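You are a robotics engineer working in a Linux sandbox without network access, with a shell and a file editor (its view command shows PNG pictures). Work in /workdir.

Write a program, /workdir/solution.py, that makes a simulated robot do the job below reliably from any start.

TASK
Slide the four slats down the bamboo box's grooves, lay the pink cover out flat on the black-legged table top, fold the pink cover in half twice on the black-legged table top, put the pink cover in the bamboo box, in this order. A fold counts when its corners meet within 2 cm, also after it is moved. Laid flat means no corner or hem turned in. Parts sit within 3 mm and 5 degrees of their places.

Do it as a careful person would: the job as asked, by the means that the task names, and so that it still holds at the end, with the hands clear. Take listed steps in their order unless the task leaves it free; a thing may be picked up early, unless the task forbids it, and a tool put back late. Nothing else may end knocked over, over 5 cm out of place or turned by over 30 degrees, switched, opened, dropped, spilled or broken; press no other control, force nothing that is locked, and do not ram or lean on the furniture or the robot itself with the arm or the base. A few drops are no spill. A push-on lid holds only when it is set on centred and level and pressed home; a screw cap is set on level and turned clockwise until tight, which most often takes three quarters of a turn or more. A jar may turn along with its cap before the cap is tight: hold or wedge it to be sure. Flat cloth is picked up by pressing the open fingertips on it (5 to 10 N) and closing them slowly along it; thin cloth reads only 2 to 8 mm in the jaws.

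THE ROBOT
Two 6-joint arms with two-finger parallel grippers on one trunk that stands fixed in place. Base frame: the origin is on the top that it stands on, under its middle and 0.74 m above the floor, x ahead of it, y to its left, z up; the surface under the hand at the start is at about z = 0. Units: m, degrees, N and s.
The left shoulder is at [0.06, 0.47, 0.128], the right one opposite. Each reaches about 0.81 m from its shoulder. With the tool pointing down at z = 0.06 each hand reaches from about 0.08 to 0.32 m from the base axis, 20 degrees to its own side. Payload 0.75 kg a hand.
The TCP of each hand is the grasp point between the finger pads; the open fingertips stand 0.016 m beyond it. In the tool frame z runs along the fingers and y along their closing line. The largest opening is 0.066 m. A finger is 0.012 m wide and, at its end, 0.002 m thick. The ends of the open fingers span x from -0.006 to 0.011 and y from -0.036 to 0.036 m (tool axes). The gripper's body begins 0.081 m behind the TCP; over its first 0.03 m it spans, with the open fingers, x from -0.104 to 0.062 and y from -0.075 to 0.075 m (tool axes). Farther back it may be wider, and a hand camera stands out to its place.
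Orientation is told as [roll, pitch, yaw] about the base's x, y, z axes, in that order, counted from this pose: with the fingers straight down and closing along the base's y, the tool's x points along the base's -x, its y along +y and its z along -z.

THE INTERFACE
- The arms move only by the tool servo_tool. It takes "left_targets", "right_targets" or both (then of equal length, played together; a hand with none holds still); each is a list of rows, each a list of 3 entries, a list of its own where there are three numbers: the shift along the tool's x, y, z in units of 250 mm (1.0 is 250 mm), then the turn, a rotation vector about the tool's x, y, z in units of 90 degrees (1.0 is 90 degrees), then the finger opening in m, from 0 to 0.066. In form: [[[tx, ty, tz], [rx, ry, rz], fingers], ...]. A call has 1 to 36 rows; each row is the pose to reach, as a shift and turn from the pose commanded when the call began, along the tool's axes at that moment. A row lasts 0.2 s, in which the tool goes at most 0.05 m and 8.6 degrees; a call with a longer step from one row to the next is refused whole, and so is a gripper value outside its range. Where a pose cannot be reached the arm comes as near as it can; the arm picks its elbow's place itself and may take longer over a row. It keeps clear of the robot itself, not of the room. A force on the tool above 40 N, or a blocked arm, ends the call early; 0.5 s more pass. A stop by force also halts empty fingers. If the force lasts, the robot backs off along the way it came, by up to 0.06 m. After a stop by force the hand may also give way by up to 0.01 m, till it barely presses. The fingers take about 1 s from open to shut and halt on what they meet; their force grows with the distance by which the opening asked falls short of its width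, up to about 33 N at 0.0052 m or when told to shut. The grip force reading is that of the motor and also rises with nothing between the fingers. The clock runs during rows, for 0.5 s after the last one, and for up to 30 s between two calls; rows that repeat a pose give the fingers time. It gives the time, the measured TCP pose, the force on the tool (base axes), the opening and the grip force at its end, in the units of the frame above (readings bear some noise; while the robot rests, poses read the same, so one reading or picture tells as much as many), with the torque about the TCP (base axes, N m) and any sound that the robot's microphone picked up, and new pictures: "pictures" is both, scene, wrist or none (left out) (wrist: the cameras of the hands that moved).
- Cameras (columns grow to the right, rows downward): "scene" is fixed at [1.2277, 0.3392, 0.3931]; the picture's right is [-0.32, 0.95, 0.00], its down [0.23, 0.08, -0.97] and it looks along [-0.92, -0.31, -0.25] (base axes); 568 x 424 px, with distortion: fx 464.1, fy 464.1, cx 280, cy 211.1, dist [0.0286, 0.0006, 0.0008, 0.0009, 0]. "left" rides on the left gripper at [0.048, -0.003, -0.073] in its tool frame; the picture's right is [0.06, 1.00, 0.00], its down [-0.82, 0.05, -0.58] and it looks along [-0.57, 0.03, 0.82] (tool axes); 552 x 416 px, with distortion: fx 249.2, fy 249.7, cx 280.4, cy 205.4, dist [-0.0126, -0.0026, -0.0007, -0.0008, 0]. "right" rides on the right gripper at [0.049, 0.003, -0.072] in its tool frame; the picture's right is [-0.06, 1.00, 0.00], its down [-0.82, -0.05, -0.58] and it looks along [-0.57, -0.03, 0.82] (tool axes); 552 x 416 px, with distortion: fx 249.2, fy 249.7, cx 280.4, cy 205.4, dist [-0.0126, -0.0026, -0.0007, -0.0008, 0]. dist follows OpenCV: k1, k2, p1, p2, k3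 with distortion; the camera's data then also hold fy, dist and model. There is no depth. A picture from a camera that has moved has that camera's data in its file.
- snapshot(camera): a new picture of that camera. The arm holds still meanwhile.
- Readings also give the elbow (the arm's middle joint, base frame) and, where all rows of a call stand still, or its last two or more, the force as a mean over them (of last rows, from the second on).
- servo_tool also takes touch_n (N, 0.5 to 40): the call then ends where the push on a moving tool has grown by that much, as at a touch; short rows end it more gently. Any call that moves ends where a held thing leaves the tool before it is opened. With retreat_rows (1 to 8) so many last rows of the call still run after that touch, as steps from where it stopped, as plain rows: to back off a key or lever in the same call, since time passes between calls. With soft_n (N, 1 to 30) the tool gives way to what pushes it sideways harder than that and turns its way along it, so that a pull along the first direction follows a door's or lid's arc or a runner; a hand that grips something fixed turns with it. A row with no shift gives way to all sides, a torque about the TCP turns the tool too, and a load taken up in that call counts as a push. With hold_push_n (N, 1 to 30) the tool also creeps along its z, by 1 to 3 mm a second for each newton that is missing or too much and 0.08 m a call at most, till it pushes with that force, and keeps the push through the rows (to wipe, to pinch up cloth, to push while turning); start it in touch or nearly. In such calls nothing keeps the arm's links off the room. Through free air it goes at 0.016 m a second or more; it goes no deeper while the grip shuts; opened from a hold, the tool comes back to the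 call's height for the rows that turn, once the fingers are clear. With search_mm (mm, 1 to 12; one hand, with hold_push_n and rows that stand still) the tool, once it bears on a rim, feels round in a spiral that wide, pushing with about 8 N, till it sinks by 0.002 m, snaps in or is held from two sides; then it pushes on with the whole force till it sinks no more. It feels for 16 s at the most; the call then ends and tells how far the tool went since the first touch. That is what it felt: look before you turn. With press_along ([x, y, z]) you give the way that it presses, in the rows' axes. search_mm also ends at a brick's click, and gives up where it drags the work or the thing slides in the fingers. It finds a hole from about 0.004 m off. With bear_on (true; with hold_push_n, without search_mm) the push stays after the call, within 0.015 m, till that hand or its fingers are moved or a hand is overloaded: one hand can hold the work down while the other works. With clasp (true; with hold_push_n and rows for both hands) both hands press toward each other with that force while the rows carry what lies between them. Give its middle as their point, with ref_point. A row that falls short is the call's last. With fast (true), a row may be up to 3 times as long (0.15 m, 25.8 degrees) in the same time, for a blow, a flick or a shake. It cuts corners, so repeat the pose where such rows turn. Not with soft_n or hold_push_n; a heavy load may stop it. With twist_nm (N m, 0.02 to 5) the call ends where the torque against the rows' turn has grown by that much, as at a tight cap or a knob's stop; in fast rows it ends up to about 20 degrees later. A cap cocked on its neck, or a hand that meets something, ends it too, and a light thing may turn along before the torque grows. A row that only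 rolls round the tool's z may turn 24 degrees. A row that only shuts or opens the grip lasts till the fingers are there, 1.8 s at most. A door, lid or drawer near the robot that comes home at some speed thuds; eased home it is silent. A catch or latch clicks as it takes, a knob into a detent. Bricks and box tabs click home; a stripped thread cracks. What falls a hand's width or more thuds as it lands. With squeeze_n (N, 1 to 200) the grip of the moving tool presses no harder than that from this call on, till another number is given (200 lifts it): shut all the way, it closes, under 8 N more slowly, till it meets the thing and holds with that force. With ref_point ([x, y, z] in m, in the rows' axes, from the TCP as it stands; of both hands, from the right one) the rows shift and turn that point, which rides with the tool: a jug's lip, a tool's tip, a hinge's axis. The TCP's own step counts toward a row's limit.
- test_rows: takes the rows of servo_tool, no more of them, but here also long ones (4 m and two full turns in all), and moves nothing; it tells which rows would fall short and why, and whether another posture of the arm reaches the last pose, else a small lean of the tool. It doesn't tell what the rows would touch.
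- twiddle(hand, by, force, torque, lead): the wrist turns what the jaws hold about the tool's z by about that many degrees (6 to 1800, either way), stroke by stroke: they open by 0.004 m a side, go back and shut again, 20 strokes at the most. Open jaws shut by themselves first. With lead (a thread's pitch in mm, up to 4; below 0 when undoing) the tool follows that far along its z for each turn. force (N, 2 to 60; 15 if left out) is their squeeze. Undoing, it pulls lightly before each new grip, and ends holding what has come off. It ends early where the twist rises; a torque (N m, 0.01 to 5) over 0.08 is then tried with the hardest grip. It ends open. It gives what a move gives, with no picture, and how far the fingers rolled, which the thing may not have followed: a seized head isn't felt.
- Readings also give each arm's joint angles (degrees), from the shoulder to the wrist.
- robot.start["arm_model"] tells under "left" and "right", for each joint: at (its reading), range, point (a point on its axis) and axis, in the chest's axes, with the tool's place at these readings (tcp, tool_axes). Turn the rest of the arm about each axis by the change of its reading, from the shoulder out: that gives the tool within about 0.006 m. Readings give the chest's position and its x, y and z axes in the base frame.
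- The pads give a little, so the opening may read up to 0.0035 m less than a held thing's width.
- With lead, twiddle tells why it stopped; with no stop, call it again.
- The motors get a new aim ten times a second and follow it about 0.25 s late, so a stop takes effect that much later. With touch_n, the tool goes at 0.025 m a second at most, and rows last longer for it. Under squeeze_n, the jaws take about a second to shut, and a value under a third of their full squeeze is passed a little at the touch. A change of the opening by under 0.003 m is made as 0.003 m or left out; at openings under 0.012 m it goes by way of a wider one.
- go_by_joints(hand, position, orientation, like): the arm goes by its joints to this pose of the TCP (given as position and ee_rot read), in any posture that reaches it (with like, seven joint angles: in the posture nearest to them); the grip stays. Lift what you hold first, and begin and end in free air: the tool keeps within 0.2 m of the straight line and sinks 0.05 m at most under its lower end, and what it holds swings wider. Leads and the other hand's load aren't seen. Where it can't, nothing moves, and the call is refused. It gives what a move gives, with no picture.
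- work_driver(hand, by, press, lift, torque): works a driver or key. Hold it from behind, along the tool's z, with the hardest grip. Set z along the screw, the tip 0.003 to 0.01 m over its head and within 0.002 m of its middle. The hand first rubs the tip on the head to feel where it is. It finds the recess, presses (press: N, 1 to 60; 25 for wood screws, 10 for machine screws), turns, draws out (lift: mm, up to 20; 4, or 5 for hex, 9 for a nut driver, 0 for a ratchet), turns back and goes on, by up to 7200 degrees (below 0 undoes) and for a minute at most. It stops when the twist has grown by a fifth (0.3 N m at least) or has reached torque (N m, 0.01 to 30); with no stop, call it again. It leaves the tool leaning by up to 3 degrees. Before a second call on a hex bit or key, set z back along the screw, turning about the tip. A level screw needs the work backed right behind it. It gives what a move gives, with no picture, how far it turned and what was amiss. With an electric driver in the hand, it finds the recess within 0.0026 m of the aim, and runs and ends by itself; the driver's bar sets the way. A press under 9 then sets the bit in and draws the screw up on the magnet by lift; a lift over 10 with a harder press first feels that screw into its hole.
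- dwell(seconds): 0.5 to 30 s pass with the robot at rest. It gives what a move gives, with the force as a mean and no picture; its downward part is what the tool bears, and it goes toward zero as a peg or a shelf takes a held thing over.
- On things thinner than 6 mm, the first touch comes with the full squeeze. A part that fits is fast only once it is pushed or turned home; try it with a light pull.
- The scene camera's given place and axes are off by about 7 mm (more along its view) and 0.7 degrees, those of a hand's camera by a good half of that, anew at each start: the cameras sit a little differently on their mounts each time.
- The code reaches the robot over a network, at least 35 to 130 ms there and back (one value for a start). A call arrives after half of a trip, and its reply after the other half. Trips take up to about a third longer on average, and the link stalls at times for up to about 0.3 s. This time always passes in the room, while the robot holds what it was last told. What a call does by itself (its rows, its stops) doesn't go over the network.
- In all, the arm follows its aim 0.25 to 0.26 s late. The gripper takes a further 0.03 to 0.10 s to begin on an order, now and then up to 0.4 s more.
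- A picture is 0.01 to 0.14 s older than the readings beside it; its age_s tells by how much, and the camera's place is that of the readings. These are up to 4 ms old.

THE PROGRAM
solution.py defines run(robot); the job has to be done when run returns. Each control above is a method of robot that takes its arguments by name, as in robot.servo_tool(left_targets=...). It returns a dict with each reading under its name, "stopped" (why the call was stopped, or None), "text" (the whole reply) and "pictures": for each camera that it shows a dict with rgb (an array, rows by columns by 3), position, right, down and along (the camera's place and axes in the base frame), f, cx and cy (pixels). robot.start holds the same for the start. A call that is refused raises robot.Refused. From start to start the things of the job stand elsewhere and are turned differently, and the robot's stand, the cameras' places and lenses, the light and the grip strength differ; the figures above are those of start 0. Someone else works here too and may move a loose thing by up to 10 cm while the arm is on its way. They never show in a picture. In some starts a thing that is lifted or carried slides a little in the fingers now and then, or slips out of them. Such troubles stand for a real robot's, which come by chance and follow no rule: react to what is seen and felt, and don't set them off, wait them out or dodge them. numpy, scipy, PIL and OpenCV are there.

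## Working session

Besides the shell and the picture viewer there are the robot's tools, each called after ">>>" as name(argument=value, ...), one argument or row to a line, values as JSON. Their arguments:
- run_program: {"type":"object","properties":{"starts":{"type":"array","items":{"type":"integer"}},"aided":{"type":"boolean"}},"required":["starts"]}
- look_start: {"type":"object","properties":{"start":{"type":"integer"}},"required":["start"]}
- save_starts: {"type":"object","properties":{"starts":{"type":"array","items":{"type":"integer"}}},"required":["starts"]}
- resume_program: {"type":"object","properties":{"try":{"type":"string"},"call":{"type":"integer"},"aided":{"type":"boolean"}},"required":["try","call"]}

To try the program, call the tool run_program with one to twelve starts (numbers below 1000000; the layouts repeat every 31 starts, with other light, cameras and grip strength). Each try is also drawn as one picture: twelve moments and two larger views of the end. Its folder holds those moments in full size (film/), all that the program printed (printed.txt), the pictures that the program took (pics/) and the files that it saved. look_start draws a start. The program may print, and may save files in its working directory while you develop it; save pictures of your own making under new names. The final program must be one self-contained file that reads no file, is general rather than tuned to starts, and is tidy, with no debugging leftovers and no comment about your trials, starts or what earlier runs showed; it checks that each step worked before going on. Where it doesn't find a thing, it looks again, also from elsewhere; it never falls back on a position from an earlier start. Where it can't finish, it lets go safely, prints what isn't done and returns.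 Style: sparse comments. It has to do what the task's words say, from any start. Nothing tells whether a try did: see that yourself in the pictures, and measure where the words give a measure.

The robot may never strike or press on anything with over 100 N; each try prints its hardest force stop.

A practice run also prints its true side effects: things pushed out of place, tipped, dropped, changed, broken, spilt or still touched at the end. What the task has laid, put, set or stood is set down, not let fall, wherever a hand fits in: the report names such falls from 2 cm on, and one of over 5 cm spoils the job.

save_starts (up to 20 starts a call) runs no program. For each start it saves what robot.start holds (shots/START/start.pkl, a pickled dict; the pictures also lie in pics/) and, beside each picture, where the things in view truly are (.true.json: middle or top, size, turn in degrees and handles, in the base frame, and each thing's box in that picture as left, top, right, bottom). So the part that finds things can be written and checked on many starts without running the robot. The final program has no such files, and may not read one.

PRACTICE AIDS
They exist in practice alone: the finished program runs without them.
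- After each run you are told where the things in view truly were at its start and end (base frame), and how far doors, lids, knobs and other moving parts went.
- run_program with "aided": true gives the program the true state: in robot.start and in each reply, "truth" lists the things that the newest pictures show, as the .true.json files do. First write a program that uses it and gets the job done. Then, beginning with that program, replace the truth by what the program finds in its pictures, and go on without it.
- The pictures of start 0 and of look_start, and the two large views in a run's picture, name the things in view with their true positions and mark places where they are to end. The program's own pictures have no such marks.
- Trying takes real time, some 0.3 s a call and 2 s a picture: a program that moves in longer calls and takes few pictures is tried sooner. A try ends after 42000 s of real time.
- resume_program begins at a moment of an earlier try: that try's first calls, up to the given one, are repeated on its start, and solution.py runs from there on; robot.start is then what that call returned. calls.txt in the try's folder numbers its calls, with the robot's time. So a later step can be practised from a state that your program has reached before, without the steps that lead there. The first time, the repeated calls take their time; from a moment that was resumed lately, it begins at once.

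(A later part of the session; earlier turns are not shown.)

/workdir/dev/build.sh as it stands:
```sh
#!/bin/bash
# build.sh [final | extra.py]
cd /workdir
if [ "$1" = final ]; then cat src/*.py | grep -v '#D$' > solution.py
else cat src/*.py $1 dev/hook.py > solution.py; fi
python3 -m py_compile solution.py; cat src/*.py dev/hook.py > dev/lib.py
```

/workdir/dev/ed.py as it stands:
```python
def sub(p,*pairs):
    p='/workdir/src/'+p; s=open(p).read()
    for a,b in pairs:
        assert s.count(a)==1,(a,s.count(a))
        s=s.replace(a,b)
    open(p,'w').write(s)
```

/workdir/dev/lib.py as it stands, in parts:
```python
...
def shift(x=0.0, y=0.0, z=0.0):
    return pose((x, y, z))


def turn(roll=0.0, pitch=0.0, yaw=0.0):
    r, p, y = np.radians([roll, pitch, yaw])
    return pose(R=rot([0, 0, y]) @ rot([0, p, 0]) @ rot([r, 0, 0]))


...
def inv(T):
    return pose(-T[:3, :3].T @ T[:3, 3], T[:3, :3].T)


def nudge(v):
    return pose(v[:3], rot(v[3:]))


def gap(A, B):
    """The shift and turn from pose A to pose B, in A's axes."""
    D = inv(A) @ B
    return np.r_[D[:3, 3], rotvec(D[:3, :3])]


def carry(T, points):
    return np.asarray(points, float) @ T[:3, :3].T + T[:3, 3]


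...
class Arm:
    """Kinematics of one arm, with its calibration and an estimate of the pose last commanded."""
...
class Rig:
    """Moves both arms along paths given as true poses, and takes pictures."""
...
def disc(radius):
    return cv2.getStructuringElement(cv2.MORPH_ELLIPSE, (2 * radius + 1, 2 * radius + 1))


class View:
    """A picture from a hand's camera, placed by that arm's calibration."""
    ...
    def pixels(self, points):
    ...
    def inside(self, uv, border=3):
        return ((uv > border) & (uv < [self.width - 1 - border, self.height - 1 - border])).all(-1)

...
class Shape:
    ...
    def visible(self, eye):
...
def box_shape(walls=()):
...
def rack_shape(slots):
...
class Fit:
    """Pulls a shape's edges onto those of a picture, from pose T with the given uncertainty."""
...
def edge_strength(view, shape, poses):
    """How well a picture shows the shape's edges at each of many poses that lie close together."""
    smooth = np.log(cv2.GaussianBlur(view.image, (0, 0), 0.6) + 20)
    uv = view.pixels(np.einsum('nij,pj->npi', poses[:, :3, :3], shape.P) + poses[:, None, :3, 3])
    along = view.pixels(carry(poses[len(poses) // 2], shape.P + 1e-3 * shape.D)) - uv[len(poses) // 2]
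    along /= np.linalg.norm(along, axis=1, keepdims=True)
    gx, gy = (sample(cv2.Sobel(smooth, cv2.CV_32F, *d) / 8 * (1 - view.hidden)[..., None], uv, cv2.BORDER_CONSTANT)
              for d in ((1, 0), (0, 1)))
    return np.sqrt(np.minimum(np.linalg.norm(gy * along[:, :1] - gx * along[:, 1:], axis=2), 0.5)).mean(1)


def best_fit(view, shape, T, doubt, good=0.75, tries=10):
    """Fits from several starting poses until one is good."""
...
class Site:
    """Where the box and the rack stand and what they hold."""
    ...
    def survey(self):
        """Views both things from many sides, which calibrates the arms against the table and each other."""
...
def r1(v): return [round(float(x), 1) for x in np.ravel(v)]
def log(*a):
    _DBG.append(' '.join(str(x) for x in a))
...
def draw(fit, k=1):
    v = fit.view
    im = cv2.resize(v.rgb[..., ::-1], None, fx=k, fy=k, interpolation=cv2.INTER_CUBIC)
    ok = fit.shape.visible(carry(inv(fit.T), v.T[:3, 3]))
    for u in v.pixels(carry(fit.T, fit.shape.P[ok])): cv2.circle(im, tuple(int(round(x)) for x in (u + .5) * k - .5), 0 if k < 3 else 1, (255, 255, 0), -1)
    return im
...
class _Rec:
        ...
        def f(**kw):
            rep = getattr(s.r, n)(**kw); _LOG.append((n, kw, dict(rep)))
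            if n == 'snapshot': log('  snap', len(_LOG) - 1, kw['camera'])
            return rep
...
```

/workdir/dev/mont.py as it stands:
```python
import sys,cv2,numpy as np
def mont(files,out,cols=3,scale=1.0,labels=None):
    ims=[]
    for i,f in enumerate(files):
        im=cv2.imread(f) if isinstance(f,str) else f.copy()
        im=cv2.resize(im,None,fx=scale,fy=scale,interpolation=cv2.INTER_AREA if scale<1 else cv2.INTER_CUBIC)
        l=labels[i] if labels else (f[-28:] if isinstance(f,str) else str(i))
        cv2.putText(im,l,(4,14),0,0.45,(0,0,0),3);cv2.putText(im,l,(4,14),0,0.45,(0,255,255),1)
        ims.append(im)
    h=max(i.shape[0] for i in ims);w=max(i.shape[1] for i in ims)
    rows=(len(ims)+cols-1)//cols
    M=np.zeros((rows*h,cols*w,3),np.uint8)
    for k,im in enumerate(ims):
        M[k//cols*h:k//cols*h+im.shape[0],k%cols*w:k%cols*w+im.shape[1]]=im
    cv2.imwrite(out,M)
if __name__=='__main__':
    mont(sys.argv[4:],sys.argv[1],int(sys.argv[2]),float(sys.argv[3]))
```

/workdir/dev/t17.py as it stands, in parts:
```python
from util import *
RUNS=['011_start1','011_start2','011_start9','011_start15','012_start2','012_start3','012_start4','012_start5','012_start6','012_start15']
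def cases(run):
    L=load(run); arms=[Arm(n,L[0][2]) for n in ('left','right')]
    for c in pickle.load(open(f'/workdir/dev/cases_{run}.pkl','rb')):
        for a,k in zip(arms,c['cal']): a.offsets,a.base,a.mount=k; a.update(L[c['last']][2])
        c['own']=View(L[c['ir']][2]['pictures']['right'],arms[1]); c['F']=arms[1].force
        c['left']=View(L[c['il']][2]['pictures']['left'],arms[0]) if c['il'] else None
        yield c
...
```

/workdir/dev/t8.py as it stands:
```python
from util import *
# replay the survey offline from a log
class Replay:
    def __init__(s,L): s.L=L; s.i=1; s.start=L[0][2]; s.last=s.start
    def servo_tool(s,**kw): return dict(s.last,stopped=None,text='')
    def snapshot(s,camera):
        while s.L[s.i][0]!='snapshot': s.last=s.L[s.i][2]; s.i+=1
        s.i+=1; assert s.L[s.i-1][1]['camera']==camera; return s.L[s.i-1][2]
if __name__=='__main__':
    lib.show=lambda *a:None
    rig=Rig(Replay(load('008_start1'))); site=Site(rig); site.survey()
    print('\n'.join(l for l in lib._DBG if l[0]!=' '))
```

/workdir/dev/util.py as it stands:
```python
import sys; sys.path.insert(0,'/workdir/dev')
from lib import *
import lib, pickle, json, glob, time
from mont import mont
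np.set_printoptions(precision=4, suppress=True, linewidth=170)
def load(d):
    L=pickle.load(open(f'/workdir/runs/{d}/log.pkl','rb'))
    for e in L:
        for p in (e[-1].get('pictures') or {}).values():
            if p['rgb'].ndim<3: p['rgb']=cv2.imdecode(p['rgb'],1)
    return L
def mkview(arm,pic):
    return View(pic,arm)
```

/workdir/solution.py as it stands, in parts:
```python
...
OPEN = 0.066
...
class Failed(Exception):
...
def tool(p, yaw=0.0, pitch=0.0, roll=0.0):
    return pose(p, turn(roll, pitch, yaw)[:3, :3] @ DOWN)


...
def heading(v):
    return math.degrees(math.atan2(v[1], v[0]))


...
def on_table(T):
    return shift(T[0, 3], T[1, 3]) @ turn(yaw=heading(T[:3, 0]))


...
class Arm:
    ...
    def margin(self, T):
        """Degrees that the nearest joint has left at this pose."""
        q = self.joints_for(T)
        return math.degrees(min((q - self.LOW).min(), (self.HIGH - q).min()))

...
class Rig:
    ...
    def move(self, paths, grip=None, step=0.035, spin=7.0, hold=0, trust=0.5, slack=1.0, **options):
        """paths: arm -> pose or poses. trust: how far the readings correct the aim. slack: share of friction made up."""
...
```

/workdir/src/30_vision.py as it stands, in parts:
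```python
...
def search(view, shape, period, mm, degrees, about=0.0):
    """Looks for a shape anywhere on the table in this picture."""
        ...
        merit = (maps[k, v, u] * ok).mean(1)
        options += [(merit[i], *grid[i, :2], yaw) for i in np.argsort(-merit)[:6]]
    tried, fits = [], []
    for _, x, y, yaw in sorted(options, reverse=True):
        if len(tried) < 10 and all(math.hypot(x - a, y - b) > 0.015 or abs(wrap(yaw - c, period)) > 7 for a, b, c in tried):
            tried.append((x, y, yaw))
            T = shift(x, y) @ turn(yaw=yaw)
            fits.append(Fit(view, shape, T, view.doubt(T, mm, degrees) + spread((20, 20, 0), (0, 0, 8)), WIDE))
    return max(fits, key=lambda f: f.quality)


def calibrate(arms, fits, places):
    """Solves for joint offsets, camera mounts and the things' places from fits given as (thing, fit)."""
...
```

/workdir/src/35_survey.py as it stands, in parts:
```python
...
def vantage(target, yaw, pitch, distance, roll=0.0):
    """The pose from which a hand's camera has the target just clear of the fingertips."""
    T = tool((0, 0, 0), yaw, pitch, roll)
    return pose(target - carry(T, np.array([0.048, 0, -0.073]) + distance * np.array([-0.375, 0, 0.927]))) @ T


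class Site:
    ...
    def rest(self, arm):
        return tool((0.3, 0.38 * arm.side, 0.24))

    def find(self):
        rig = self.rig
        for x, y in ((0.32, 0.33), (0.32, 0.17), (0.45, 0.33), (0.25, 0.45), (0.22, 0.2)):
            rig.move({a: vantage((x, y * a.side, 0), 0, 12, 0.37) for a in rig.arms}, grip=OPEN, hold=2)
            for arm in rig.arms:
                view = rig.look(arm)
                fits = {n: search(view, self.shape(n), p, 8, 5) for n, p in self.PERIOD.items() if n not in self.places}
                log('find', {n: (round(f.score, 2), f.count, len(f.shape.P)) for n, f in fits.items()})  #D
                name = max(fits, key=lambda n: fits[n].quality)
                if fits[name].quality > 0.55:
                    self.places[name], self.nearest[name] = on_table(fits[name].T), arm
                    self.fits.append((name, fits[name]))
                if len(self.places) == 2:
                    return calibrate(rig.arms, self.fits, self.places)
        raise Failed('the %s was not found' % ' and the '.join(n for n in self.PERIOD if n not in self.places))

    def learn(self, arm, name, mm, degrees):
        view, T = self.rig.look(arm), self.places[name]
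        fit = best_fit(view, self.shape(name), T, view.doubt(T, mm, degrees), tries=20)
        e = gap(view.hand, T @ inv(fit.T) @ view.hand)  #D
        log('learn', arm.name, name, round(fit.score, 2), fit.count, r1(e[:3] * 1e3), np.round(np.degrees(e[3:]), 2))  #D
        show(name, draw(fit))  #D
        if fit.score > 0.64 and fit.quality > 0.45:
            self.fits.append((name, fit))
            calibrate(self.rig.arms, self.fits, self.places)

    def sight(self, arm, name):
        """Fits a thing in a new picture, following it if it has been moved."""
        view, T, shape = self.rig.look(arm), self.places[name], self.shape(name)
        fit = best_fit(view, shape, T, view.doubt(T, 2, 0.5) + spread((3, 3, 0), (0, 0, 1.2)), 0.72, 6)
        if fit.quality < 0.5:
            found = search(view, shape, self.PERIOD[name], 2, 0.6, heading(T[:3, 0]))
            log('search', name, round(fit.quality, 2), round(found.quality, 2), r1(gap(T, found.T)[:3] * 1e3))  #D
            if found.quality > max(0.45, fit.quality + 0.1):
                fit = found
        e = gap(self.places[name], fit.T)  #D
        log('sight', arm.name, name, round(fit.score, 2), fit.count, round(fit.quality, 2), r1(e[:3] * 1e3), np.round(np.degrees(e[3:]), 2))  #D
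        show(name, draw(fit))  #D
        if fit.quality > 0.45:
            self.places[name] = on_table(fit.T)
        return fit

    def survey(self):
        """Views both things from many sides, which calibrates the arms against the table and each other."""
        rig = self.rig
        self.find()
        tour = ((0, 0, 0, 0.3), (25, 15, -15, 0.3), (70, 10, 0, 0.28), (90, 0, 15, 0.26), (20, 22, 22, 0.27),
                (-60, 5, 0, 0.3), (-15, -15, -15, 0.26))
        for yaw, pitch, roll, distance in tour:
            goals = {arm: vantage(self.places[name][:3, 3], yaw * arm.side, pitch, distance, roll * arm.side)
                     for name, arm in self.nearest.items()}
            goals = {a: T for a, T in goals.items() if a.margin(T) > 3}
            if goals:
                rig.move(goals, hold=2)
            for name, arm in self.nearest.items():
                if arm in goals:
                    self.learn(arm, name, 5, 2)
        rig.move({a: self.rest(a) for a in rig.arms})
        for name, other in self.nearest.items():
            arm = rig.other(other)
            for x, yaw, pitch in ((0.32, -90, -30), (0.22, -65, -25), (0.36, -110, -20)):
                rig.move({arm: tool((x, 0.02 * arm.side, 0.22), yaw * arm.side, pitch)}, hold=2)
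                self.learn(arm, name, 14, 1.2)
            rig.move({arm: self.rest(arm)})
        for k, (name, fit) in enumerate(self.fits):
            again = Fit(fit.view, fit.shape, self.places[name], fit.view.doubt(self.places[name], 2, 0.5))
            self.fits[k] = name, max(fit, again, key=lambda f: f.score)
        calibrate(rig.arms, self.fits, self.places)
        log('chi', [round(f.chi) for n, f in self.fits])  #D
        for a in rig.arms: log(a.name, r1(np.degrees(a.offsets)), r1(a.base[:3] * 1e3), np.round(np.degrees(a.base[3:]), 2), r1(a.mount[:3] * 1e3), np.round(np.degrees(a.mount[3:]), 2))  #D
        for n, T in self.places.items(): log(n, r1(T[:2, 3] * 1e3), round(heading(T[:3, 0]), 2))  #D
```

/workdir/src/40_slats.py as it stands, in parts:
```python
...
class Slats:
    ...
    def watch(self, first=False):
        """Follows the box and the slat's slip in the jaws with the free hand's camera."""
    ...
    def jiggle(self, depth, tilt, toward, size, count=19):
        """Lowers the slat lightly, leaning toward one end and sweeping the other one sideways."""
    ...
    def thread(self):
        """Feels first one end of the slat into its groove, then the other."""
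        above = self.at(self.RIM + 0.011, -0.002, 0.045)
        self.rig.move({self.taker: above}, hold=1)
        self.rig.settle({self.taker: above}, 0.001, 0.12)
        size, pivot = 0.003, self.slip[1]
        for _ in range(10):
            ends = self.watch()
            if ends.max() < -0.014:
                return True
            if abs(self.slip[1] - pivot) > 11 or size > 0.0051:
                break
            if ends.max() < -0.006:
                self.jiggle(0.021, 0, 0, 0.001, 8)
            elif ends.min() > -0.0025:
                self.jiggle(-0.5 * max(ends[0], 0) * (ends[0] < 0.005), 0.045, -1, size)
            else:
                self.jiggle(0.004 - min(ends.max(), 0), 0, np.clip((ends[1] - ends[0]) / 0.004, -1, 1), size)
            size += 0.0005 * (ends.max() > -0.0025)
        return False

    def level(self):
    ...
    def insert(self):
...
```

View /tmp/a.png

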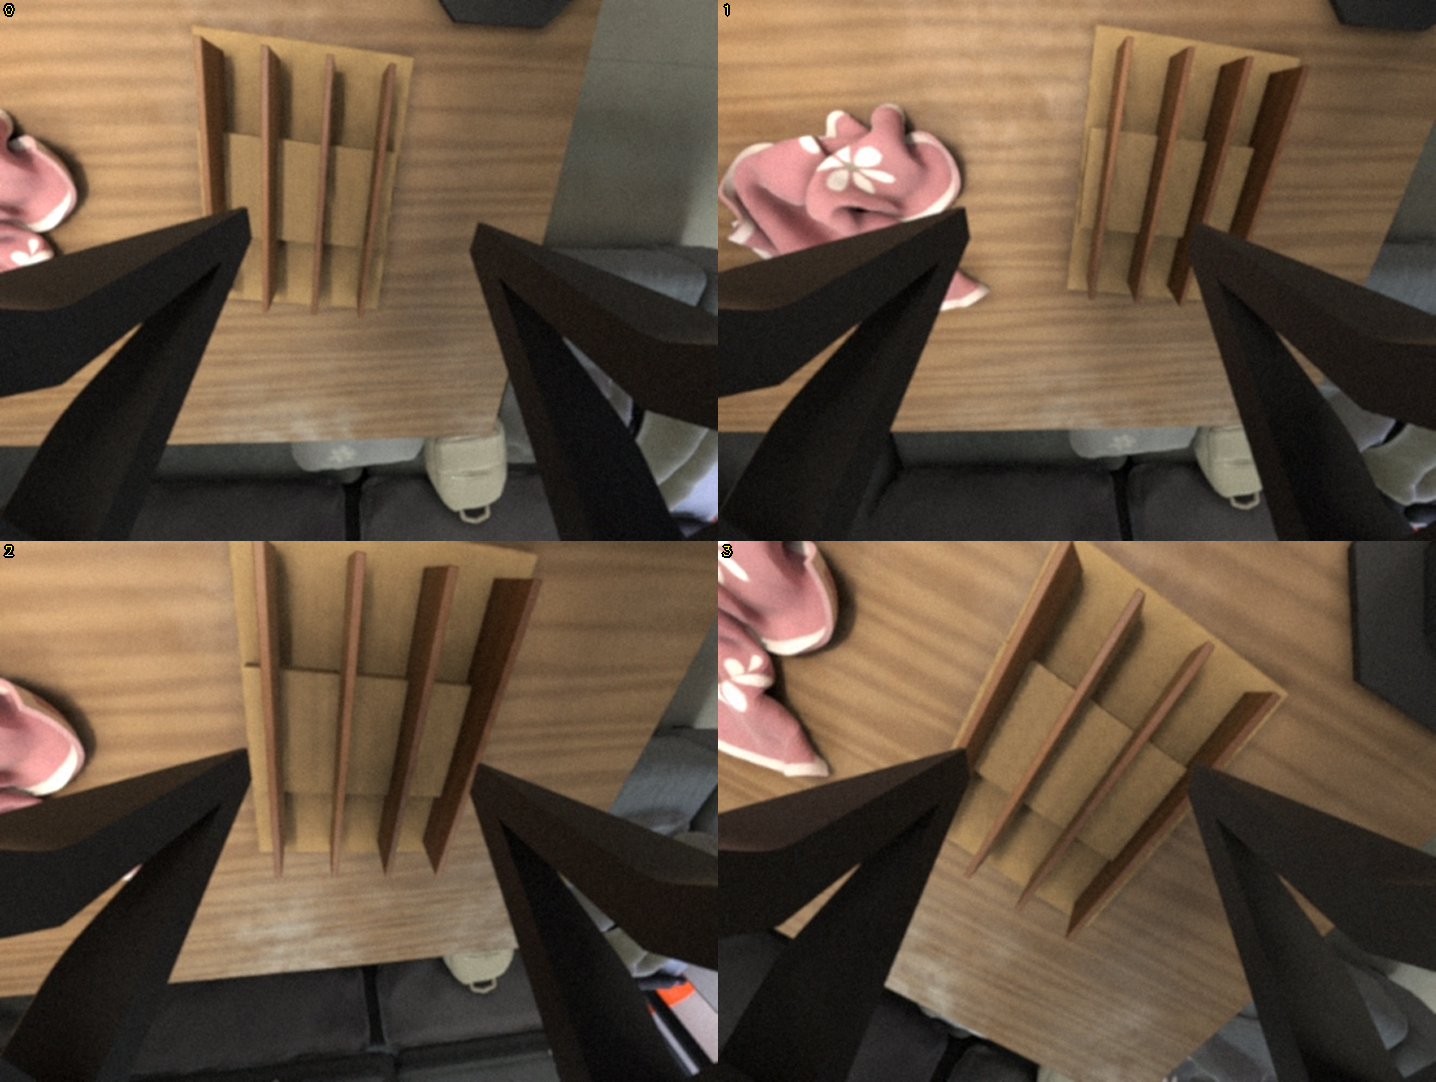

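```bash
cd /workdir && cat > dev/t21.py <<'E'
# dataset of survey views with reference relative poses
from util import *
from t8 import Replay
lib.show=lambda *a:None
data=[]
for run in ['012_start15','012_start2','012_start3','012_start4','012_start5','012_start6','011_start1','011_start9','014_start8','014_start10','014_start11','014_start12']:
    L=load(run)
    rig=Rig(Replay(L)); site=Site(rig)
    pics={}
    look0=rig.look
    def look(arm):
        pic=rig.robot.snapshot(arm.name)['pictures'][arm.name]
        v=View(pic,arm); v.pic=pic; return v
    rig.look=look
    try: site.survey()
    except Exception as e: print(run,'ERR',repr(e)); continue
    start={k:v for k,v in L[0][2].items()}
    print(run,[round(f.score,2) for n,f in site.fits], [r1(np.degrees(a.offsets)) for a in rig.arms])
    data.append((run,start,[(n,f.view.arm.name,f.view.pic,inv(f.view.T)@f.T,f.score) for n,f in site.fits]))
pickle.dump(data,open('/tmp/survey.pkl','wb'))
E
time python3 dev/t21.py
```

```text
012_start15 [np.float64(0.86), np.float64(0.83), np.float64(0.92), np.float64(0.74), np.float64(0.88), np.float64(0.81), np.float64(0.88), np.float64(0.83), np.float64(0.83), np.float64(0.81), np.float64(0.96), np.float64(0.8), np.float64(0.82), np.float64(0.87), np.float64(0.8), np.float64(0.82), np.float64(0.71), np.float64(0.75), np.float64(0.69), np.float64(0.79), np.float64(0.82), np.float64(0.85)] [[0.4, -0.2, 0.1, -2.1, -0.2, -1.7], [-0.0, -0.2, 0.3, -0.6, 1.0, -0.3]]
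012_start2 [np.float64(0.83), np.float64(0.77), np.float64(0.82), np.float64(0.7), np.float64(0.82), np.float64(0.75), np.float64(0.88), np.float64(0.78), np.float64(0.93), np.float64(0.73), np.float64(0.88), np.float64(0.71), np.float64(0.82), np.float64(0.85), np.float64(0.81), np.float64(0.84), np.float64(0.72), np.float64(0.68), np.float64(0.74), np.float64(0.79), np.float64(0.8), np.float64(0.79)] [[0.5, -0.4, 0.1, -0.8, -1.0, -1.9], [-0.1, -0.2, 0.2, 1.5, -2.1, -1.0]]
012_start3 [np.float64(0.83), np.float64(0.87), np.float64(0.79), np.float64(0.81), np.float64(0.82), np.float64(0.84), np.float64(0.84), np.float64(0.85), np.float64(0.93), np.float64(0.84), np.float64(0.9), np.float64(0.83), np.float64(0.82), np.float64(0.89), np.float64(0.85), np.float64(0.86), np.float64(0.78), np.float64(0.81), np.float64(0.79), np.float64(0.84), np.float64(0.83), np.float64(0.81)] [[-0.2, -0.2, -0.1, 1.1, 1.6, -1.0], [-0.1, 0.2, 0.2, 1.0, 0.2, -1.1]]
012_start4 [np.float64(0.84), np.float64(0.85), np.float64(0.8), np.float64(0.79), np.float64(0.85), np.float64(0.78), np.float64(0.88), np.float64(0.83), np.float64(0.89), np.float64(0.79), np.float64(0.84), np.float64(0.81), np.float64(0.88), np.float64(0.82), np.float64(0.84), np.float64(0.75), np.float64(0.74), np.float64(0.76), np.float64(0.78), np.float64(0.79), np.float64(0.82)] [[0.1, 0.0, 0.4, 0.3, -0.1, 2.1], [0.1, -0.7, 0.6, 0.3, -0.8, -3.1]]
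012_start5 [np.float64(0.82), np.float64(0.85), np.float64(0.82), np.float64(0.82), np.float64(0.81), np.float64(0.8), np.float64(0.86), np.float64(0.85), np.float64(0.85), np.float64(0.77), np.float64(0.9), np.float64(0.84), np.float64(0.77), np.float64(0.88), np.float64(0.86), np.float64(0.84), np.float64(0.78), np.float64(0.74), np.float64(0.79), np.float64(0.82), np.float64(0.8), np.float64(0.83)] [[0.0, 0.1, 0.4, 1.2, 2.9, 0.1], [0.6, -0.1, 0.3, -0.7, 1.2, 3.7]]
012_start6 [np.float64(0.86), np.float64(0.83), np.float64(0.92), np.float64(0.74), np.float64(0.88), np.float64(0.8), np.float64(0.89), np.float64(0.83), np.float64(0.96), np.float64(0.75), np.float64(0.93), np.float64(0.77), np.float64(0.88), np.float64(0.89), np.float64(0.88), np.float64(0.85), np.float64(0.77), np.float64(0.77), np.float64(0.79), np.float64(0.8), np.float64(0.83), np.float64(0.82)] [[-1.1, 0.3, 0.4, 5.3, 0.7, -6.8], [1.4, -0.3, -0.1, -3.7, -0.0, 0.7]]
011_start1 [np.float64(0.81), np.float64(0.87), np.float64(0.84), np.float64(0.8), np.float64(0.84), np.float64(0.8), np.float64(0.85), np.float64(0.83), np.float64(0.89), np.float64(0.8), np.float64(0.81), np.float64(0.83), np.float64(0.9), np.float64(0.86), np.float64(0.85), np.float64(0.78), np.float64(0.75), np.float64(0.79), np.float64(0.81), np.float64(0.79), np.float64(0.83)] [[0.6, -0.4, 0.5, -3.2, -1.9, 1.5], [1.6, 0.2, -0.1, -6.0, -0.2, -0.3]]
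011_start9 [np.float64(0.81), np.float64(0.84), np.float64(0.81), np.float64(0.83), np.float64(0.76), np.float64(0.79), np.float64(0.82), np.float64(0.84), np.float64(0.9), np.float64(0.81), np.float64(0.88), np.float64(0.79), np.float64(0.81), np.float64(0.88), np.float64(0.78), np.float64(0.83), np.float64(0.78), np.float64(0.7), np.float64(0.76), np.float64(0.82), np.float64(0.78), np.float64(0.82)] [[-0.3, -0.1, 0.2, 1.2, 0.6, 0.3], [-0.0, -0.6, 0.7, 0.4, -0.6, -1.2]]
014_start8 [np.float64(0.8), np.float64(0.82), np.float64(0.76), np.float64(0.83), np.float64(0.8), np.float64(0.82), np.float64(0.86), np.float64(0.85), np.float64(0.88), np.float64(0.77), np.float64(0.77), np.float64(0.78), np.float64(0.88), np.float64(0.71), np.float64(0.85), np.float64(0.8), np.float64(0.75), np.float64(0.76), np.float64(0.72), np.float64(0.75), np.float64(0.76)] [[-1.0, 0.2, -0.2, 0.1, -3.7, -2.1], [0.4, -0.3, 0.3, -4.7, 1.0, -0.8]]
014_start10 [np.float64(0.77), np.float64(0.86), np.float64(0.76), np.float64(0.85), np.float64(0.75), np.float64(0.83), np.float64(0.8), np.float64(0.9), np.float64(0.71), np.float64(0.95), np.float64(0.72), np.float64(0.85), np.float64(0.82), np.float64(0.85), np.float64(0.94), np.float64(0.83), np.float64(0.84), np.float64(0.83), np.float64(0.67), np.float64(0.65), np.float64(0.69)] [[-0.2, -0.3, 0.4, -1.0, -1.9, 2.2], [0.6, -0.1, 0.1, -3.3, 0.4, 1.6]]
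014_start11 [np.float64(0.81), np.float64(0.82), np.float64(0.85), np.float64(0.79), np.float64(0.86), np.float64(0.77), np.float64(0.84), np.float64(0.84), np.float64(0.9), np.float64(0.74), np.float64(0.88), np.float64(0.77), np.float64(0.89), np.float64(0.88), np.float64(0.82), np.float64(0.87), np.float64(0.72), np.float64(0.8), np.float64(0.79), np.float64(0.75), np.float64(0.76), np.float64(0.75)] [[0.2, -0.4, 0.3, -0.6, -1.0, 0.3], [1.1, -0.1, 0.1, -3.4, -1.8, -4.6]]
014_start12 [np.float64(0.86), np.float64(0.82), np.float64(0.85), np.float64(0.75), np.float64(0.83), np.float64(0.76), np.float64(0.91), np.float64(0.84), np.float64(0.97), np.float64(0.75), np.float64(0.74), np.float64(0.82), np.float64(0.86), np.float64(0.87), np.float64(0.83), np.float64(0.81), np.float64(0.67), np.float64(0.74), np.float64(0.86), np.float64(0.86), np.float64(0.85)] [[-1.7, 0.1, 0.5, 3.1, -2.2, 3.6], [-1.0, -0.2, 0.1, 1.6, 3.6, 0.2]]
real	2m50.517s
user	2m46.137s
sys	0m3.332s
```

```bash
cd /workdir && cat > dev/hunt.py <<'E'
from util import *
BINS=8
def edge_maps(view, blurs):
    smooth = np.log(cv2.GaussianBlur(view.image, (0, 0), 0.8) + 20)
    gx, gy = (cv2.Sobel(smooth, cv2.CV_32F, *d) / 8 for d in ((1, 0), (0, 1)))
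    maps = []
    for angle in np.arange(BINS) * math.pi / BINS:
        across = np.linalg.norm(gy * math.cos(angle) - gx * math.sin(angle), axis=2)
        along = np.linalg.norm(gx * math.cos(angle) + gy * math.sin(angle), axis=2)
        maps.append((np.clip((across - 1.5 * along - 0.02) / 0.06, 0, 1) * (1 - view.hidden)).astype(np.float32))
    return [np.array([cv2.GaussianBlur(cv2.dilate(m, disc(r-1)) if r>1 else m, (0, 0), r*0.8) for m in maps]) for r in blurs]

def merits(view, maps, P, D, poses):
    Q = np.einsum('nij,pj->npi', poses[:, :3, :3], P) + poses[:, None, :3, 3]
    uv = view.pixels(Q)
    m=poses[0]
    d = view.pixels(carry(m,P+0.003*D)) - view.pixels(carry(m,P))
    k = np.round(np.arctan2(d[..., 1], d[..., 0]) / math.pi * BINS).astype(int) % BINS
    ok = view.inside(uv)
    u, v = (np.where(ok, uv[..., i]+0.5, 0).astype(int) for i in (0, 1))
    return (maps[k[None], v, u] * ok).mean(1)

def nudges(V):
    a=np.linalg.norm(V[:,3:],axis=1)[:,None,None]+1e-9
    K=np.cross(np.eye(3),V[:,None,3:])/a
    T=np.tile(np.eye(4),(len(V),1,1))
    T[:,:3,:3]+=np.sin(a)*K+(1-np.cos(a))*K@K
    T[:,:3,3]=V[:,:3]
    return T

def hunt(view, shape, T, doubt, n=800, maps=None, blurs=(5,4,3,2,1), keep=3):
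    maps = maps or edge_maps(view, blurs)
    rng=np.random.default_rng(0)
    index=np.flatnonzero(shape.visible(carry(inv(T), view.T[:3, 3])))
    index=index[::max(1,len(index)//200)]
    V=rng.multivariate_normal(np.zeros(6), doubt, 2*n); V[0]=0
    prior=np.linalg.inv(doubt)
    for m in maps:
        s=merits(view,m,shape.P[index],shape.D[index],T@nudges(V))
        s-=0.002*np.einsum('ni,ij,nj->n',V,prior,V)
        best=V[np.argsort(-s)[:n//20]]
        V=np.vstack([best,best[rng.integers(len(best),size=n)]+rng.multivariate_normal(np.zeros(6),0.3*np.cov(best.T),n)])
    return [Fit(view,shape,T,doubt,(4,3,2,2),v) for v in best[:keep*3:3]]
E
cat > dev/t22.py <<'E'
from hunt import *
data=pickle.load(open('/tmp/survey.pkl','rb'))
rng=np.random.default_rng(1)
res=[];t=[0,0]
for run,start,views in data:
    arms={n:Arm(n,start) for n in ('left','right')}
    for j,(name,an,pic,rel,score) in enumerate(views):
        if j not in (0,1,2,3,4,5,16,17,19,20): continue
        v=View(pic,arms[an]); true=v.T@rel
        shape=box_shape() if name=='box' else rack_shape([0,1,2,3])
        doubt=v.doubt(true,6,2.5)
        T=true@nudge(rng.multivariate_normal(np.zeros(6),doubt))
        t0=time.time(); f0=best_fit(v,shape,T,doubt,tries=20); t1=time.time()
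        f1=max(hunt(v,shape,T,doubt),key=lambda f:f.score); t2=time.time()
        t[0]+=t1-t0;t[1]+=t2-t1
        def err(f): return np.abs(v.pixels(carry(f.T,shape.P))-v.pixels(carry(true,shape.P)))[v.inside(v.pixels(carry(true,shape.P)))].max()
        res.append((name=='box',score,f0.score,err(f0),f1.score,err(f1)))
res=np.array(res); print(len(res),t)
for b in (0,1):
    r=res[res[:,0]==b]; print(b,len(r),'old bad',(r[:,3]>3).sum(),np.round(r[r[:,3]>3][:,2],2),'new bad',(r[:,5]>3).sum(),np.round(r[r[:,5]>3][:,4],2))
E
time python3 dev/t22.py
```

```text
120 [55.54292559623718, 51.29426121711731]
0 60 old bad 7 [0.46 0.69 0.64 0.32 0.65 0.47 0.48] new bad 6 [0.55 0.51 0.53 0.6  0.62 0.5 ]
1 60 old bad 5 [0.61 0.51 0.73 0.45 0.6 ] new bad 3 [0.5  0.66 0.84]
real	1m47.781s
user	1m44.357s
sys	0m2.570s
```

```bash
cd /workdir && cat > dev/t23.py <<'E'
from hunt import *
L=load('014_start7')
arms={n:Arm(n,L[0][2]) for n in ('left','right')}
ims=[]
T=shift(.318,.283)@turn(yaw=-5)
shape=rack_shape([0,1,2,3])
k=0
for e in L:
    if e[0]=='snapshot' and e[1]['camera']=='left' and k<8:
        k+=1
        v=View(e[2]['pictures']['left'],arms['left'])
        d=v.doubt(T,8,4)
        f0=best_fit(v,shape,T,d,tries=20)
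        fs=hunt(v,shape,T,d,2000)
        f=max(fs,key=lambda f:f.score)
        e_=gap(v.hand, T @ inv(f.T) @ v.hand)
        print(round(f0.score,2),[round(f.score,2) for f in fs],r1(e_[:3]*1e3),r1(np.degrees(e_[3:])))
        ims.append(draw(f,2))
mont(ims[2:6],'/tmp/a.png',2,0.7)
E
time python3 dev/t23.py
```

```text
0.55 [np.float64(0.57), np.float64(0.57), np.float64(0.57)] [11.9, -2.1, -19.4] [-4.7, -2.6, 1.3]
0.85 [np.float64(0.85), np.float64(0.85), np.float64(0.85)] [-1.2, 4.6, 2.5] [-1.7, -1.0, 1.3]
0.84 [np.float64(0.84), np.float64(0.84), np.float64(0.84)] [-2.2, 4.2, 4.5] [-2.1, -1.4, 2.3]
0.85 [np.float64(0.85), np.float64(0.85), np.float64(0.85)] [-0.6, 5.3, 6.6] [-2.3, -1.2, 2.6]
0.84 [np.float64(0.84), np.float64(0.84), np.float64(0.84)] [-1.8, -0.3, 5.0] [-0.1, -2.5, 2.5]
0.78 [np.float64(0.78), np.float64(0.77), np.float64(0.78)] [0.1, 0.3, 3.4] [1.3, -2.4, 2.0]
0.77 [np.float64(0.78), np.float64(0.77), np.float64(0.77)] [1.6, 3.9, 4.0] [-2.6, 2.0, 2.0]
0.73 [np.float64(0.73), np.float64(0.73), np.float64(0.73)] [1.7, 4.8, 5.6] [-2.2, 0.5, 3.5]
real	0m12.233s
user	0m11.746s
sys	0m0.588s
```

View /tmp/a.png

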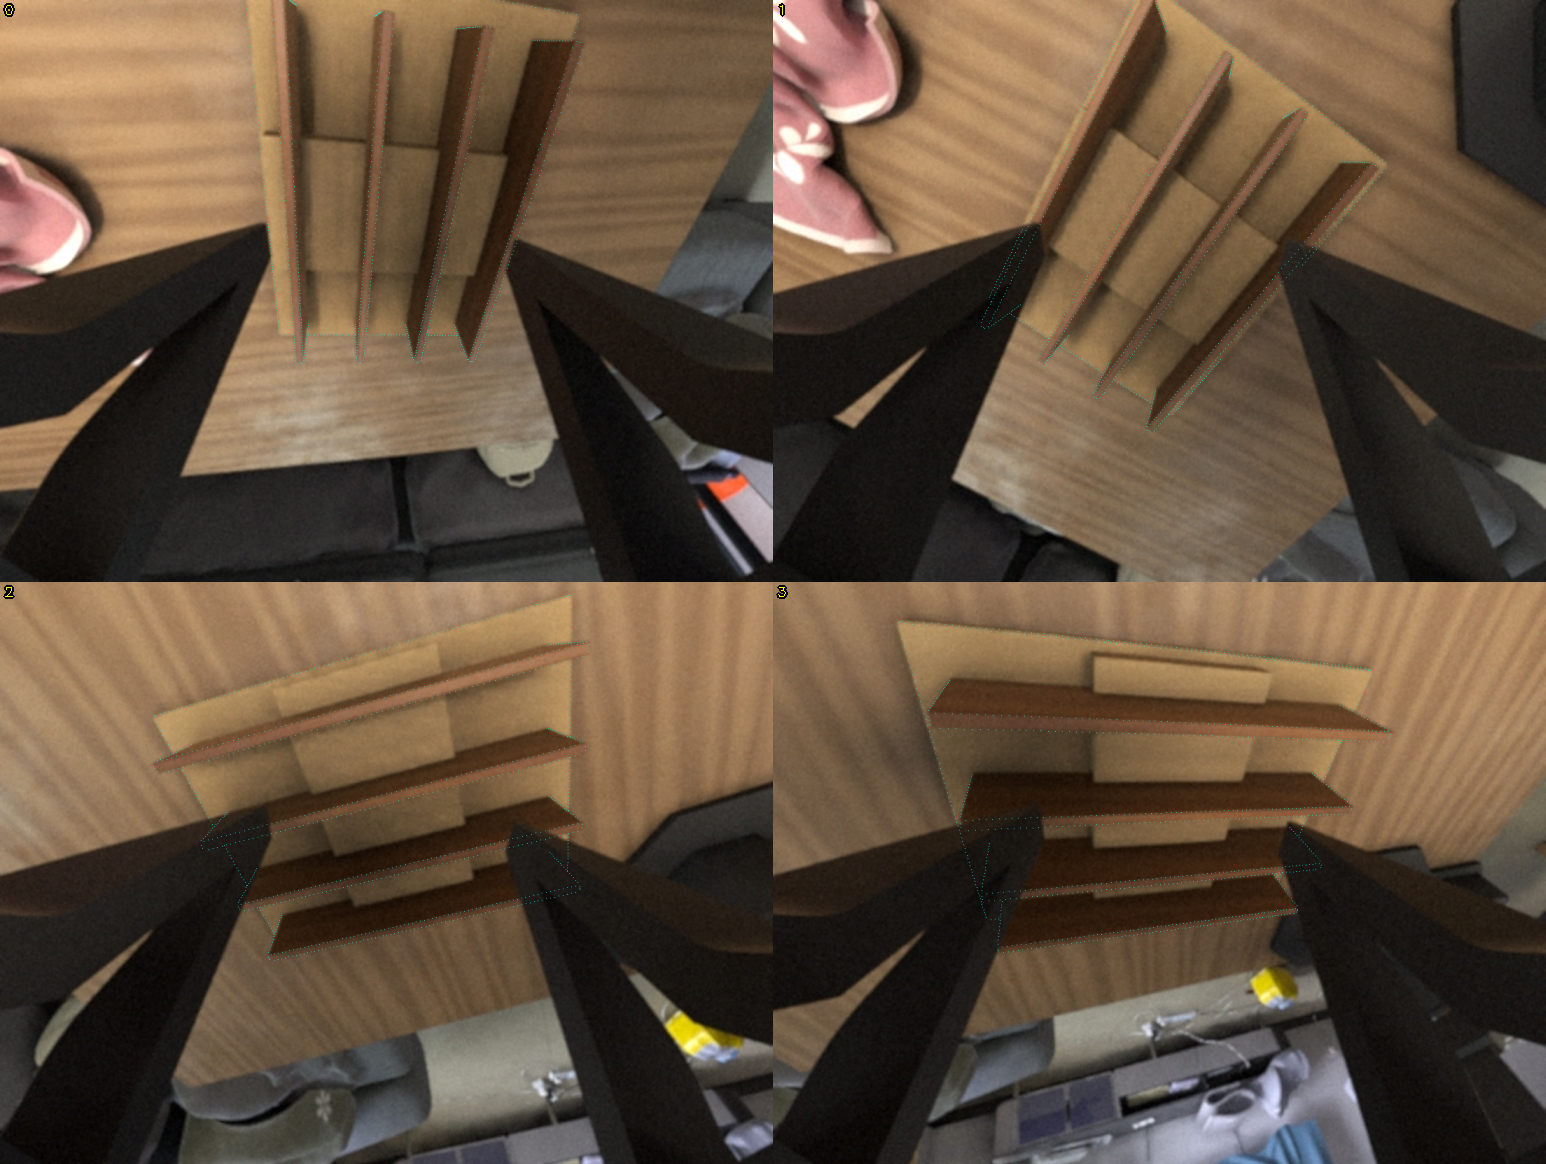

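```bash
cd /workdir && cat > /tmp/e.py <<'E'
import sys; sys.path.insert(0,'/workdir/dev')
from ed import sub
sub('30_vision.py',
("""    return max(fits, key=lambda f: f.quality)


def calibrate""","""    fit = max(fits, key=lambda f: f.quality)
    if 0.4 < fit.score < 0.72:
        T = on_table(fit.T)
        fit = max(fit, best_fit(view, shape, T, view.doubt(T, mm, degrees), tries=30), key=lambda f: f.quality)
    return fit


def calibrate"""))
s=open('/workdir/src/35_survey.py').read()
a=s.index("    def find(self):"); b=s.index("    def sight(")
s=s[:a]+'''    def find(self):
        rig = self.rig
        for x, y, yaw in ((0.32, 0.3, 0), (0.32, 0.2, 20), (0.32, 0.35, -30), (0.45, 0.33, 0), (0.25, 0.45, 0), (0.22, 0.2, 40)):
            rig.move({a: vantage((x, y * a.side, 0), yaw * a.side, 12, 0.36) for a in rig.arms}, grip=OPEN, hold=2)
            for arm in rig.arms:
                if arm in self.nearest.values():
                    continue
                view = rig.look(arm)
                fits = {n: search(view, self.shape(n), p, 8, 4) for n, p in self.PERIOD.items() if n not in self.places}
                log('find', {n: (round(float(f.score), 2), f.count, len(f.shape.P)) for n, f in fits.items()})  #D
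                name = max(fits, key=lambda n: fits[n].quality)
                if fits[name].score > 0.7 and fits[name].quality > 0.55:
                    self.places[name], self.nearest[name] = on_table(fits[name].T), arm
                    self.fits.append((name, fits[name]))
            if len(self.places) == 2:
                return calibrate(rig.arms, self.fits, self.places)
        raise Failed('the %s was not found' % ' and the '.join(n for n in self.PERIOD if n not in self.places))

    def lessons(self, arm, name):
        return sum(fit.view.arm is arm and key.startswith(name) for key, fit in self.fits)

    def learn(self, arm, name, mm, degrees):
        """Adds one picture of a thing to the calibration."""
        view, T, shape = self.rig.look(arm), self.places[name], self.shape(name)
        known = self.lessons(arm, name) > 1
        fit = best_fit(view, shape, T, view.doubt(T, mm, degrees if known else 1.5 * degrees), tries=25)
        if fit.score < 0.6:
            found = search(view, shape, self.PERIOD[name], mm, degrees, heading(T[:3, 0]))
            if found.score > 0.7 and found.quality > 0.5:
                fit = found
                if np.linalg.norm(gap(T, fit.T)[:3]) > (0.025 if known else 0.06):
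                    earlier = '%s %d' % (name, len(self.places))
                    self.fits = [(earlier if key == name else key, f) for key, f in self.fits]
                    self.places[earlier], self.places[name] = T, on_table(fit.T)
        e = gap(view.hand, T @ inv(fit.T) @ view.hand)  #D
        log('learn', arm.name, name, round(fit.score, 2), fit.count, r1(e[:3] * 1e3), np.round(np.degrees(e[3:]), 2))  #D
        if fit.score > (0.64 if known else 0.68) and fit.quality > 0.45:
            self.fits.append((name, fit))
            calibrate(self.rig.arms, self.fits, self.places)

'''+s[b:]
a=s.index("        for yaw, pitch, roll, distance in tour:"); b=s.index("        for k, (name, fit) in enumerate(self.fits):")
s=s[:a]+'''        for k, (yaw, pitch, roll, distance) in enumerate(2 * tour):
            goals = {arm: vantage(self.places[name][:3, 3], yaw * arm.side, pitch, distance, roll * arm.side)
                     for name, arm in self.nearest.items() if k < len(tour) or self.lessons(arm, name) < 6}
            goals = {a: T for a, T in goals.items() if a.margin(T) > 3}
            if goals:
                rig.move(goals, hold=2)
            for name, arm in self.nearest.items():
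                if arm in goals:
                    self.learn(arm, name, 5, 2)
        rig.move({a: self.rest(a) for a in rig.arms})
        for name, other in self.nearest.items():
            arm = rig.other(other)
            for x, yaw, pitch in ((0.32, -90, -30), (0.22, -65, -25), (0.36, -110, -20), (0.28, -80, -35), (0.34, -100, -28)):
                if self.lessons(arm, name) < 3:
                    rig.move({arm: tool((x, 0.02 * arm.side, 0.22), yaw * arm.side, pitch)}, hold=2)
                    self.learn(arm, name, 14, 1.2)
            rig.move({arm: self.rest(arm)})
'''+s[b:]
open('/workdir/src/35_survey.py','w').write(s)
sub('40_slats.py',
("""        size, pivot = 0.003, self.slip[1]
        for _ in range(10):
            ends = self.watch()
            if ends.max() < -0.014:
                return True
            if abs(self.slip[1] - pivot) > 11 or size > 0.0051:
                break
            if ends.max() < -0.006:
                self.jiggle(0.021, 0, 0, 0.001, 8)
            elif ends.min() > -0.0025:
                self.jiggle(-0.5 * max(ends[0], 0) * (ends[0] < 0.005), 0.045, -1, size)
            else:
                self.jiggle(0.004 - min(ends.max(), 0), 0, np.clip((ends[1] - ends[0]) / 0.004, -1, 1), size)
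            size += 0.0005 * (ends.max() > -0.0025)
        return False
""","""        pivot, tries = self.slip[1], [0, 0, 0]
        while True:
            ends = self.watch()
            if ends.max() < -0.014:
                return True
            stage = 2 if ends.max() < -0.006 else int(ends.min() < -0.0025)
            tries[stage] += 1
            size = 0.0025 + 0.0005 * tries[stage]
            if abs(self.slip[1] - pivot) > 11 or tries[stage] > 4:
                return False
            if stage == 0:
                self.jiggle(-0.5 * max(ends[0], 0) * (ends[0] < 0.005), 0.045, -1, size)
            elif stage == 1:
                toward = np.clip((ends[1] - ends[0]) / 0.004, -1, 1) * (ends.max() > -0.0015)
                self.jiggle(0.005 - min(ends.max(), 0), 0, toward, size)
            else:
                self.jiggle(0.023, 0, 0, 0.001, 8)
"""))
E
python3 /tmp/e.py && dev/build.sh && cat runs/005_start31/printed.txt | head -30; ls runs/005_start31 runs/005_start31/pics | head -70; cat runs/005_start31/solution.py | head -120
```

```text
   cloth [[0.281, 0.054, 0.04], [0.318, -0.106, 0.003], [0.369, -0.193, 0.003], [0.449, 0.079, 0.01]] 0.32 0.07
over left t 2.7 err [-1.7  3.5 -0.9] [ 0.2603 -0.1491  0.4   ] F [-5.6, 5.5, -1.9] w 0.04
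over right t 2.7 err [ 0.3 -5.2 -1.5] [-0.6197 -0.1263 -0.099 ] F [-3.6, -3.2, -0.8] w 0.04
   cloth [[0.281, 0.054, 0.04], [0.318, -0.106, 0.003], [0.369, -0.193, 0.003], [0.449, 0.079, 0.01]] 0.32 0.07
low left t 3.6 err [-0.4  1.5  3.9] [ 0.1237 -0.1863  0.3002] F [0.5, -1.1, 1.6] w 0.04
low right t 3.6 err [3.1 0.2 6. ] [-0.1818 -0.6833  0.1978] F [1.4, 0.4, 0.4] w 0.04
   cloth [[0.281, 0.054, 0.04], [0.318, -0.106, 0.003], [0.369, -0.194, 0.003], [0.449, 0.079, 0.01]] 0.32 0.07
press left t 5.9 err [ -0.2   0.9 -19.7] [-0.026  -0.4465  0.2007] F [-1.1, 0.9, 3.9] w 0.04
time: 5.9
left_position: [0.4348, 0.0619, 0.0203]
left_ee_rot: [0.2, -0.4, -29.8]
left_wrist_force: [-1.1, 0.9, 3.9]
left_mean force: [0.65, -0.69, 2.14]
left_torque: [0.04, 0.13, 0.03]
left_gripper_width: 0.04
left_grip_force: 0.0
left_joint angles: [47.5, 47.3, 0.0, 55.7, -0.3, 76.7, 17.8]
left_elbow: [0.2358, 0.2781, 0.288]
right_position: [0.3835, -0.1768, 0.0444]
right_ee_rot: [-0.5, -0.5, 30.2]
right_wrist_force: [0.7, 0.6, 1.3]
right_mean force: [0.91, 0.22, 1.72]
right_torque: [-0.07, 0.11, -0.01]
right_gripper_width: 0.04
right_grip_force: 0.1
right_joint angles: [42.4, 22.4, 0.0, 95.1, -0.6, 62.2, 12.4]
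right_elbow: [0.185, -0.3561, 0.383]
left joints allow a turn about the tool's z of: [190.0, -150.0]
chest position: [0.0001, -0.0, 0.1279]
chest axes: [[1.0, 0.0, 0.0], [0.0, 1.0, 0.0], [0.0, 0.0, 1.0]]
runs/005_start31:
calls.txt
film
film.png
log.pkl
pics
printed.txt
solution.py

runs/005_start31/pics:
000_left.json
000_left.png
000_right.json
000_right.png
000_scene.json
000_scene.png
001_left.json
001_left.png
001_right.json
001_right.png
001_scene.json
001_scene.png
002_left.json
002_left.png
002_right.json
002_right.png
003_left.json
003_left.png
004_left.json
004_left.png
006_right.json
006_right.png
007_right.json
007_right.png
009_left.json
009_left.png
009_right.json
009_right.png
009_scene.json
009_scene.png
010_left.json
010_left.png
010_right.json
010_right.png
010_scene.json
010_scene.png
011_left.json
011_left.png
011_right.json
011_right.png
011_scene.json
011_scene.png
import math, pickle, time
import numpy as np, cv2
from scipy.spatial.transform import Rotation as Rot
np.set_printoptions(precision=4, suppress=True, linewidth=160)
R0 = np.diag([-1.0, 1.0, -1.0])
def rpy(r=0, p=0, y=0):
    return Rot.from_euler('xyz', [r, p, y], degrees=True).as_matrix() @ R0
def to_rpy(R):
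    return Rot.from_matrix(R @ R0).as_euler('xyz', degrees=True)
def rv(R): return Rot.from_matrix(R).as_rotvec()
def mat(v): return Rot.from_rotvec(v).as_matrix()
LOG = []
class Bot:
    def __init__(s, robot):
        s.r = robot; s.last = robot.start
        s.cmd = {h: s.meas(h) for h in ('left', 'right')}
        s.g = {h: 0.066 for h in s.cmd}
    def meas(s, h):
        return np.array(s.last[h + '_position']), rpy(*s.last[h + '_ee_rot'])
    def log(s, tag, rep):
        LOG.append((tag, {k: v for k, v in rep.items()}))
    def save(s):
        pickle.dump(LOG, open('log.pkl', 'wb'))
    def move(s, step=0.04, turn=8.0, hold=0, tag='', **kw):
        goals = {h: kw.pop(h) for h in ('left', 'right') if h in kw}
        n = 1
        for h, (p, R, g) in goals.items():
            p0, Rc = s.cmd[h]
            n = max(n, math.ceil(np.linalg.norm(p - p0) / step), math.ceil(np.degrees(np.linalg.norm(rv(Rc.T @ R))) / turn))
        path = {}
        for h, (p, R, g) in goals.items():
            p0, Rc = s.cmd[h]; w = rv(Rc.T @ R)
            path[h] = [(p0 + (np.array(p) - p0) * min(1, i / n), Rc @ mat(w * min(1, i / n)), s.g[h] if g is None else g) for i in range(1, n + 1 + hold)]
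        N = n + hold
        for a in range(0, N, 36):
            args = dict(kw)
            if a + 36 < N: args.pop('pictures', None)
            for h in path:
                p0, Rc = s.cmd[h]
                args[h + '_targets'] = [[(Rc.T @ (p - p0) / 0.25).tolist(), (rv(Rc.T @ R) / (math.pi / 2)).tolist(), float(g)] for p, R, g in path[h][a:a + 36]]
            rep = s.r.servo_tool(**args); s.last = rep
            for h in path:
                p, R, g = path[h][a:a + 36][-1]; s.cmd[h] = (p, R); s.g[h] = g
            s.log(tag, rep)
            if rep['stopped']: print('STOP', rep['text']); break
        for h in goals:
            p, R = s.meas(h)
            print(tag, h, 't', rep['time'], 'err', (p - s.cmd[h][0]) * 1000, np.degrees(rv(R @ s.cmd[h][1].T)), 'F', rep[h + '_wrist_force'], 'w', rep[h + '_gripper_width'])
        return rep
    def snap(s, cam, tag=''):
        rep = s.r.snapshot(camera=cam); s.log(tag, rep); return rep
def cloth(rep):
    for t in rep.get('truth', []):
        if t['name'] == 'pink cover':
            print('   cloth', t['own_corners'], t['lies_open'], t['top_z']); return np.array(t['own_corners'])
def run(robot):
    b = Bot(robot); A = np.array
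    c = cloth(robot.start)
    pl = c[3] + A([-0.014, -0.018, 0]); pr = c[2] + A([0.012, 0.016, 0])
    Rl = rpy(0, 0, -30); Rr = rpy(0, 0, 30)
    up = lambda p, z: A([p[0], p[1], z])
    r = b.move(left=(up(pl, .12), Rl, 0.04), right=(up(pr, .12), Rr, 0.04), pictures='both', tag='over'); cloth(r)
    r = b.move(left=(up(pl, .04), Rl, 0.04), right=(up(pr, .04), Rr, 0.04), pictures='wrist', tag='low'); cloth(r)
    for h, p, R in (('left', pl, Rl), ('right', pr, Rr)):
        r = b.move(**{h: (b.cmd[h][0], R, 0.04)}, hold=7, hold_push_n=6, pictures='wrist', tag='press'); print(r['text'])
        rows = [[[0, 0, 0], [0, 0, 0], float(g)] for g in np.linspace(0.036, 0, 10)]
        r = robot.servo_tool(**{h + '_targets': rows}, hold_push_n=6, pictures='wrist'); b.last = r; b.log('close', r); print(r['text']); cloth(r)
        b.cmd[h] = (b.meas(h)[0], R); b.g[h] = 0
    r = b.move(left=(up(pl, .12), Rl, 0), right=(up(pr, .12), Rr, 0), step=0.02, pictures='both', tag='lift'); cloth(r)
    r = b.move(left=(A([.40, .08, .25]), Rl, 0), right=(A([.40, -.20, .25]), Rr, 0), step=0.02, pictures='both', tag='lift2'); cloth(r)
    r = b.move(left=(A([.40, .09, .38]), rpy(0, -30, -30), 0), right=(A([.40, -.21, .38]), rpy(0, -30, 30), 0), step=0.02, pictures='both', tag='lift3'); cloth(r)
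    b.save()
```

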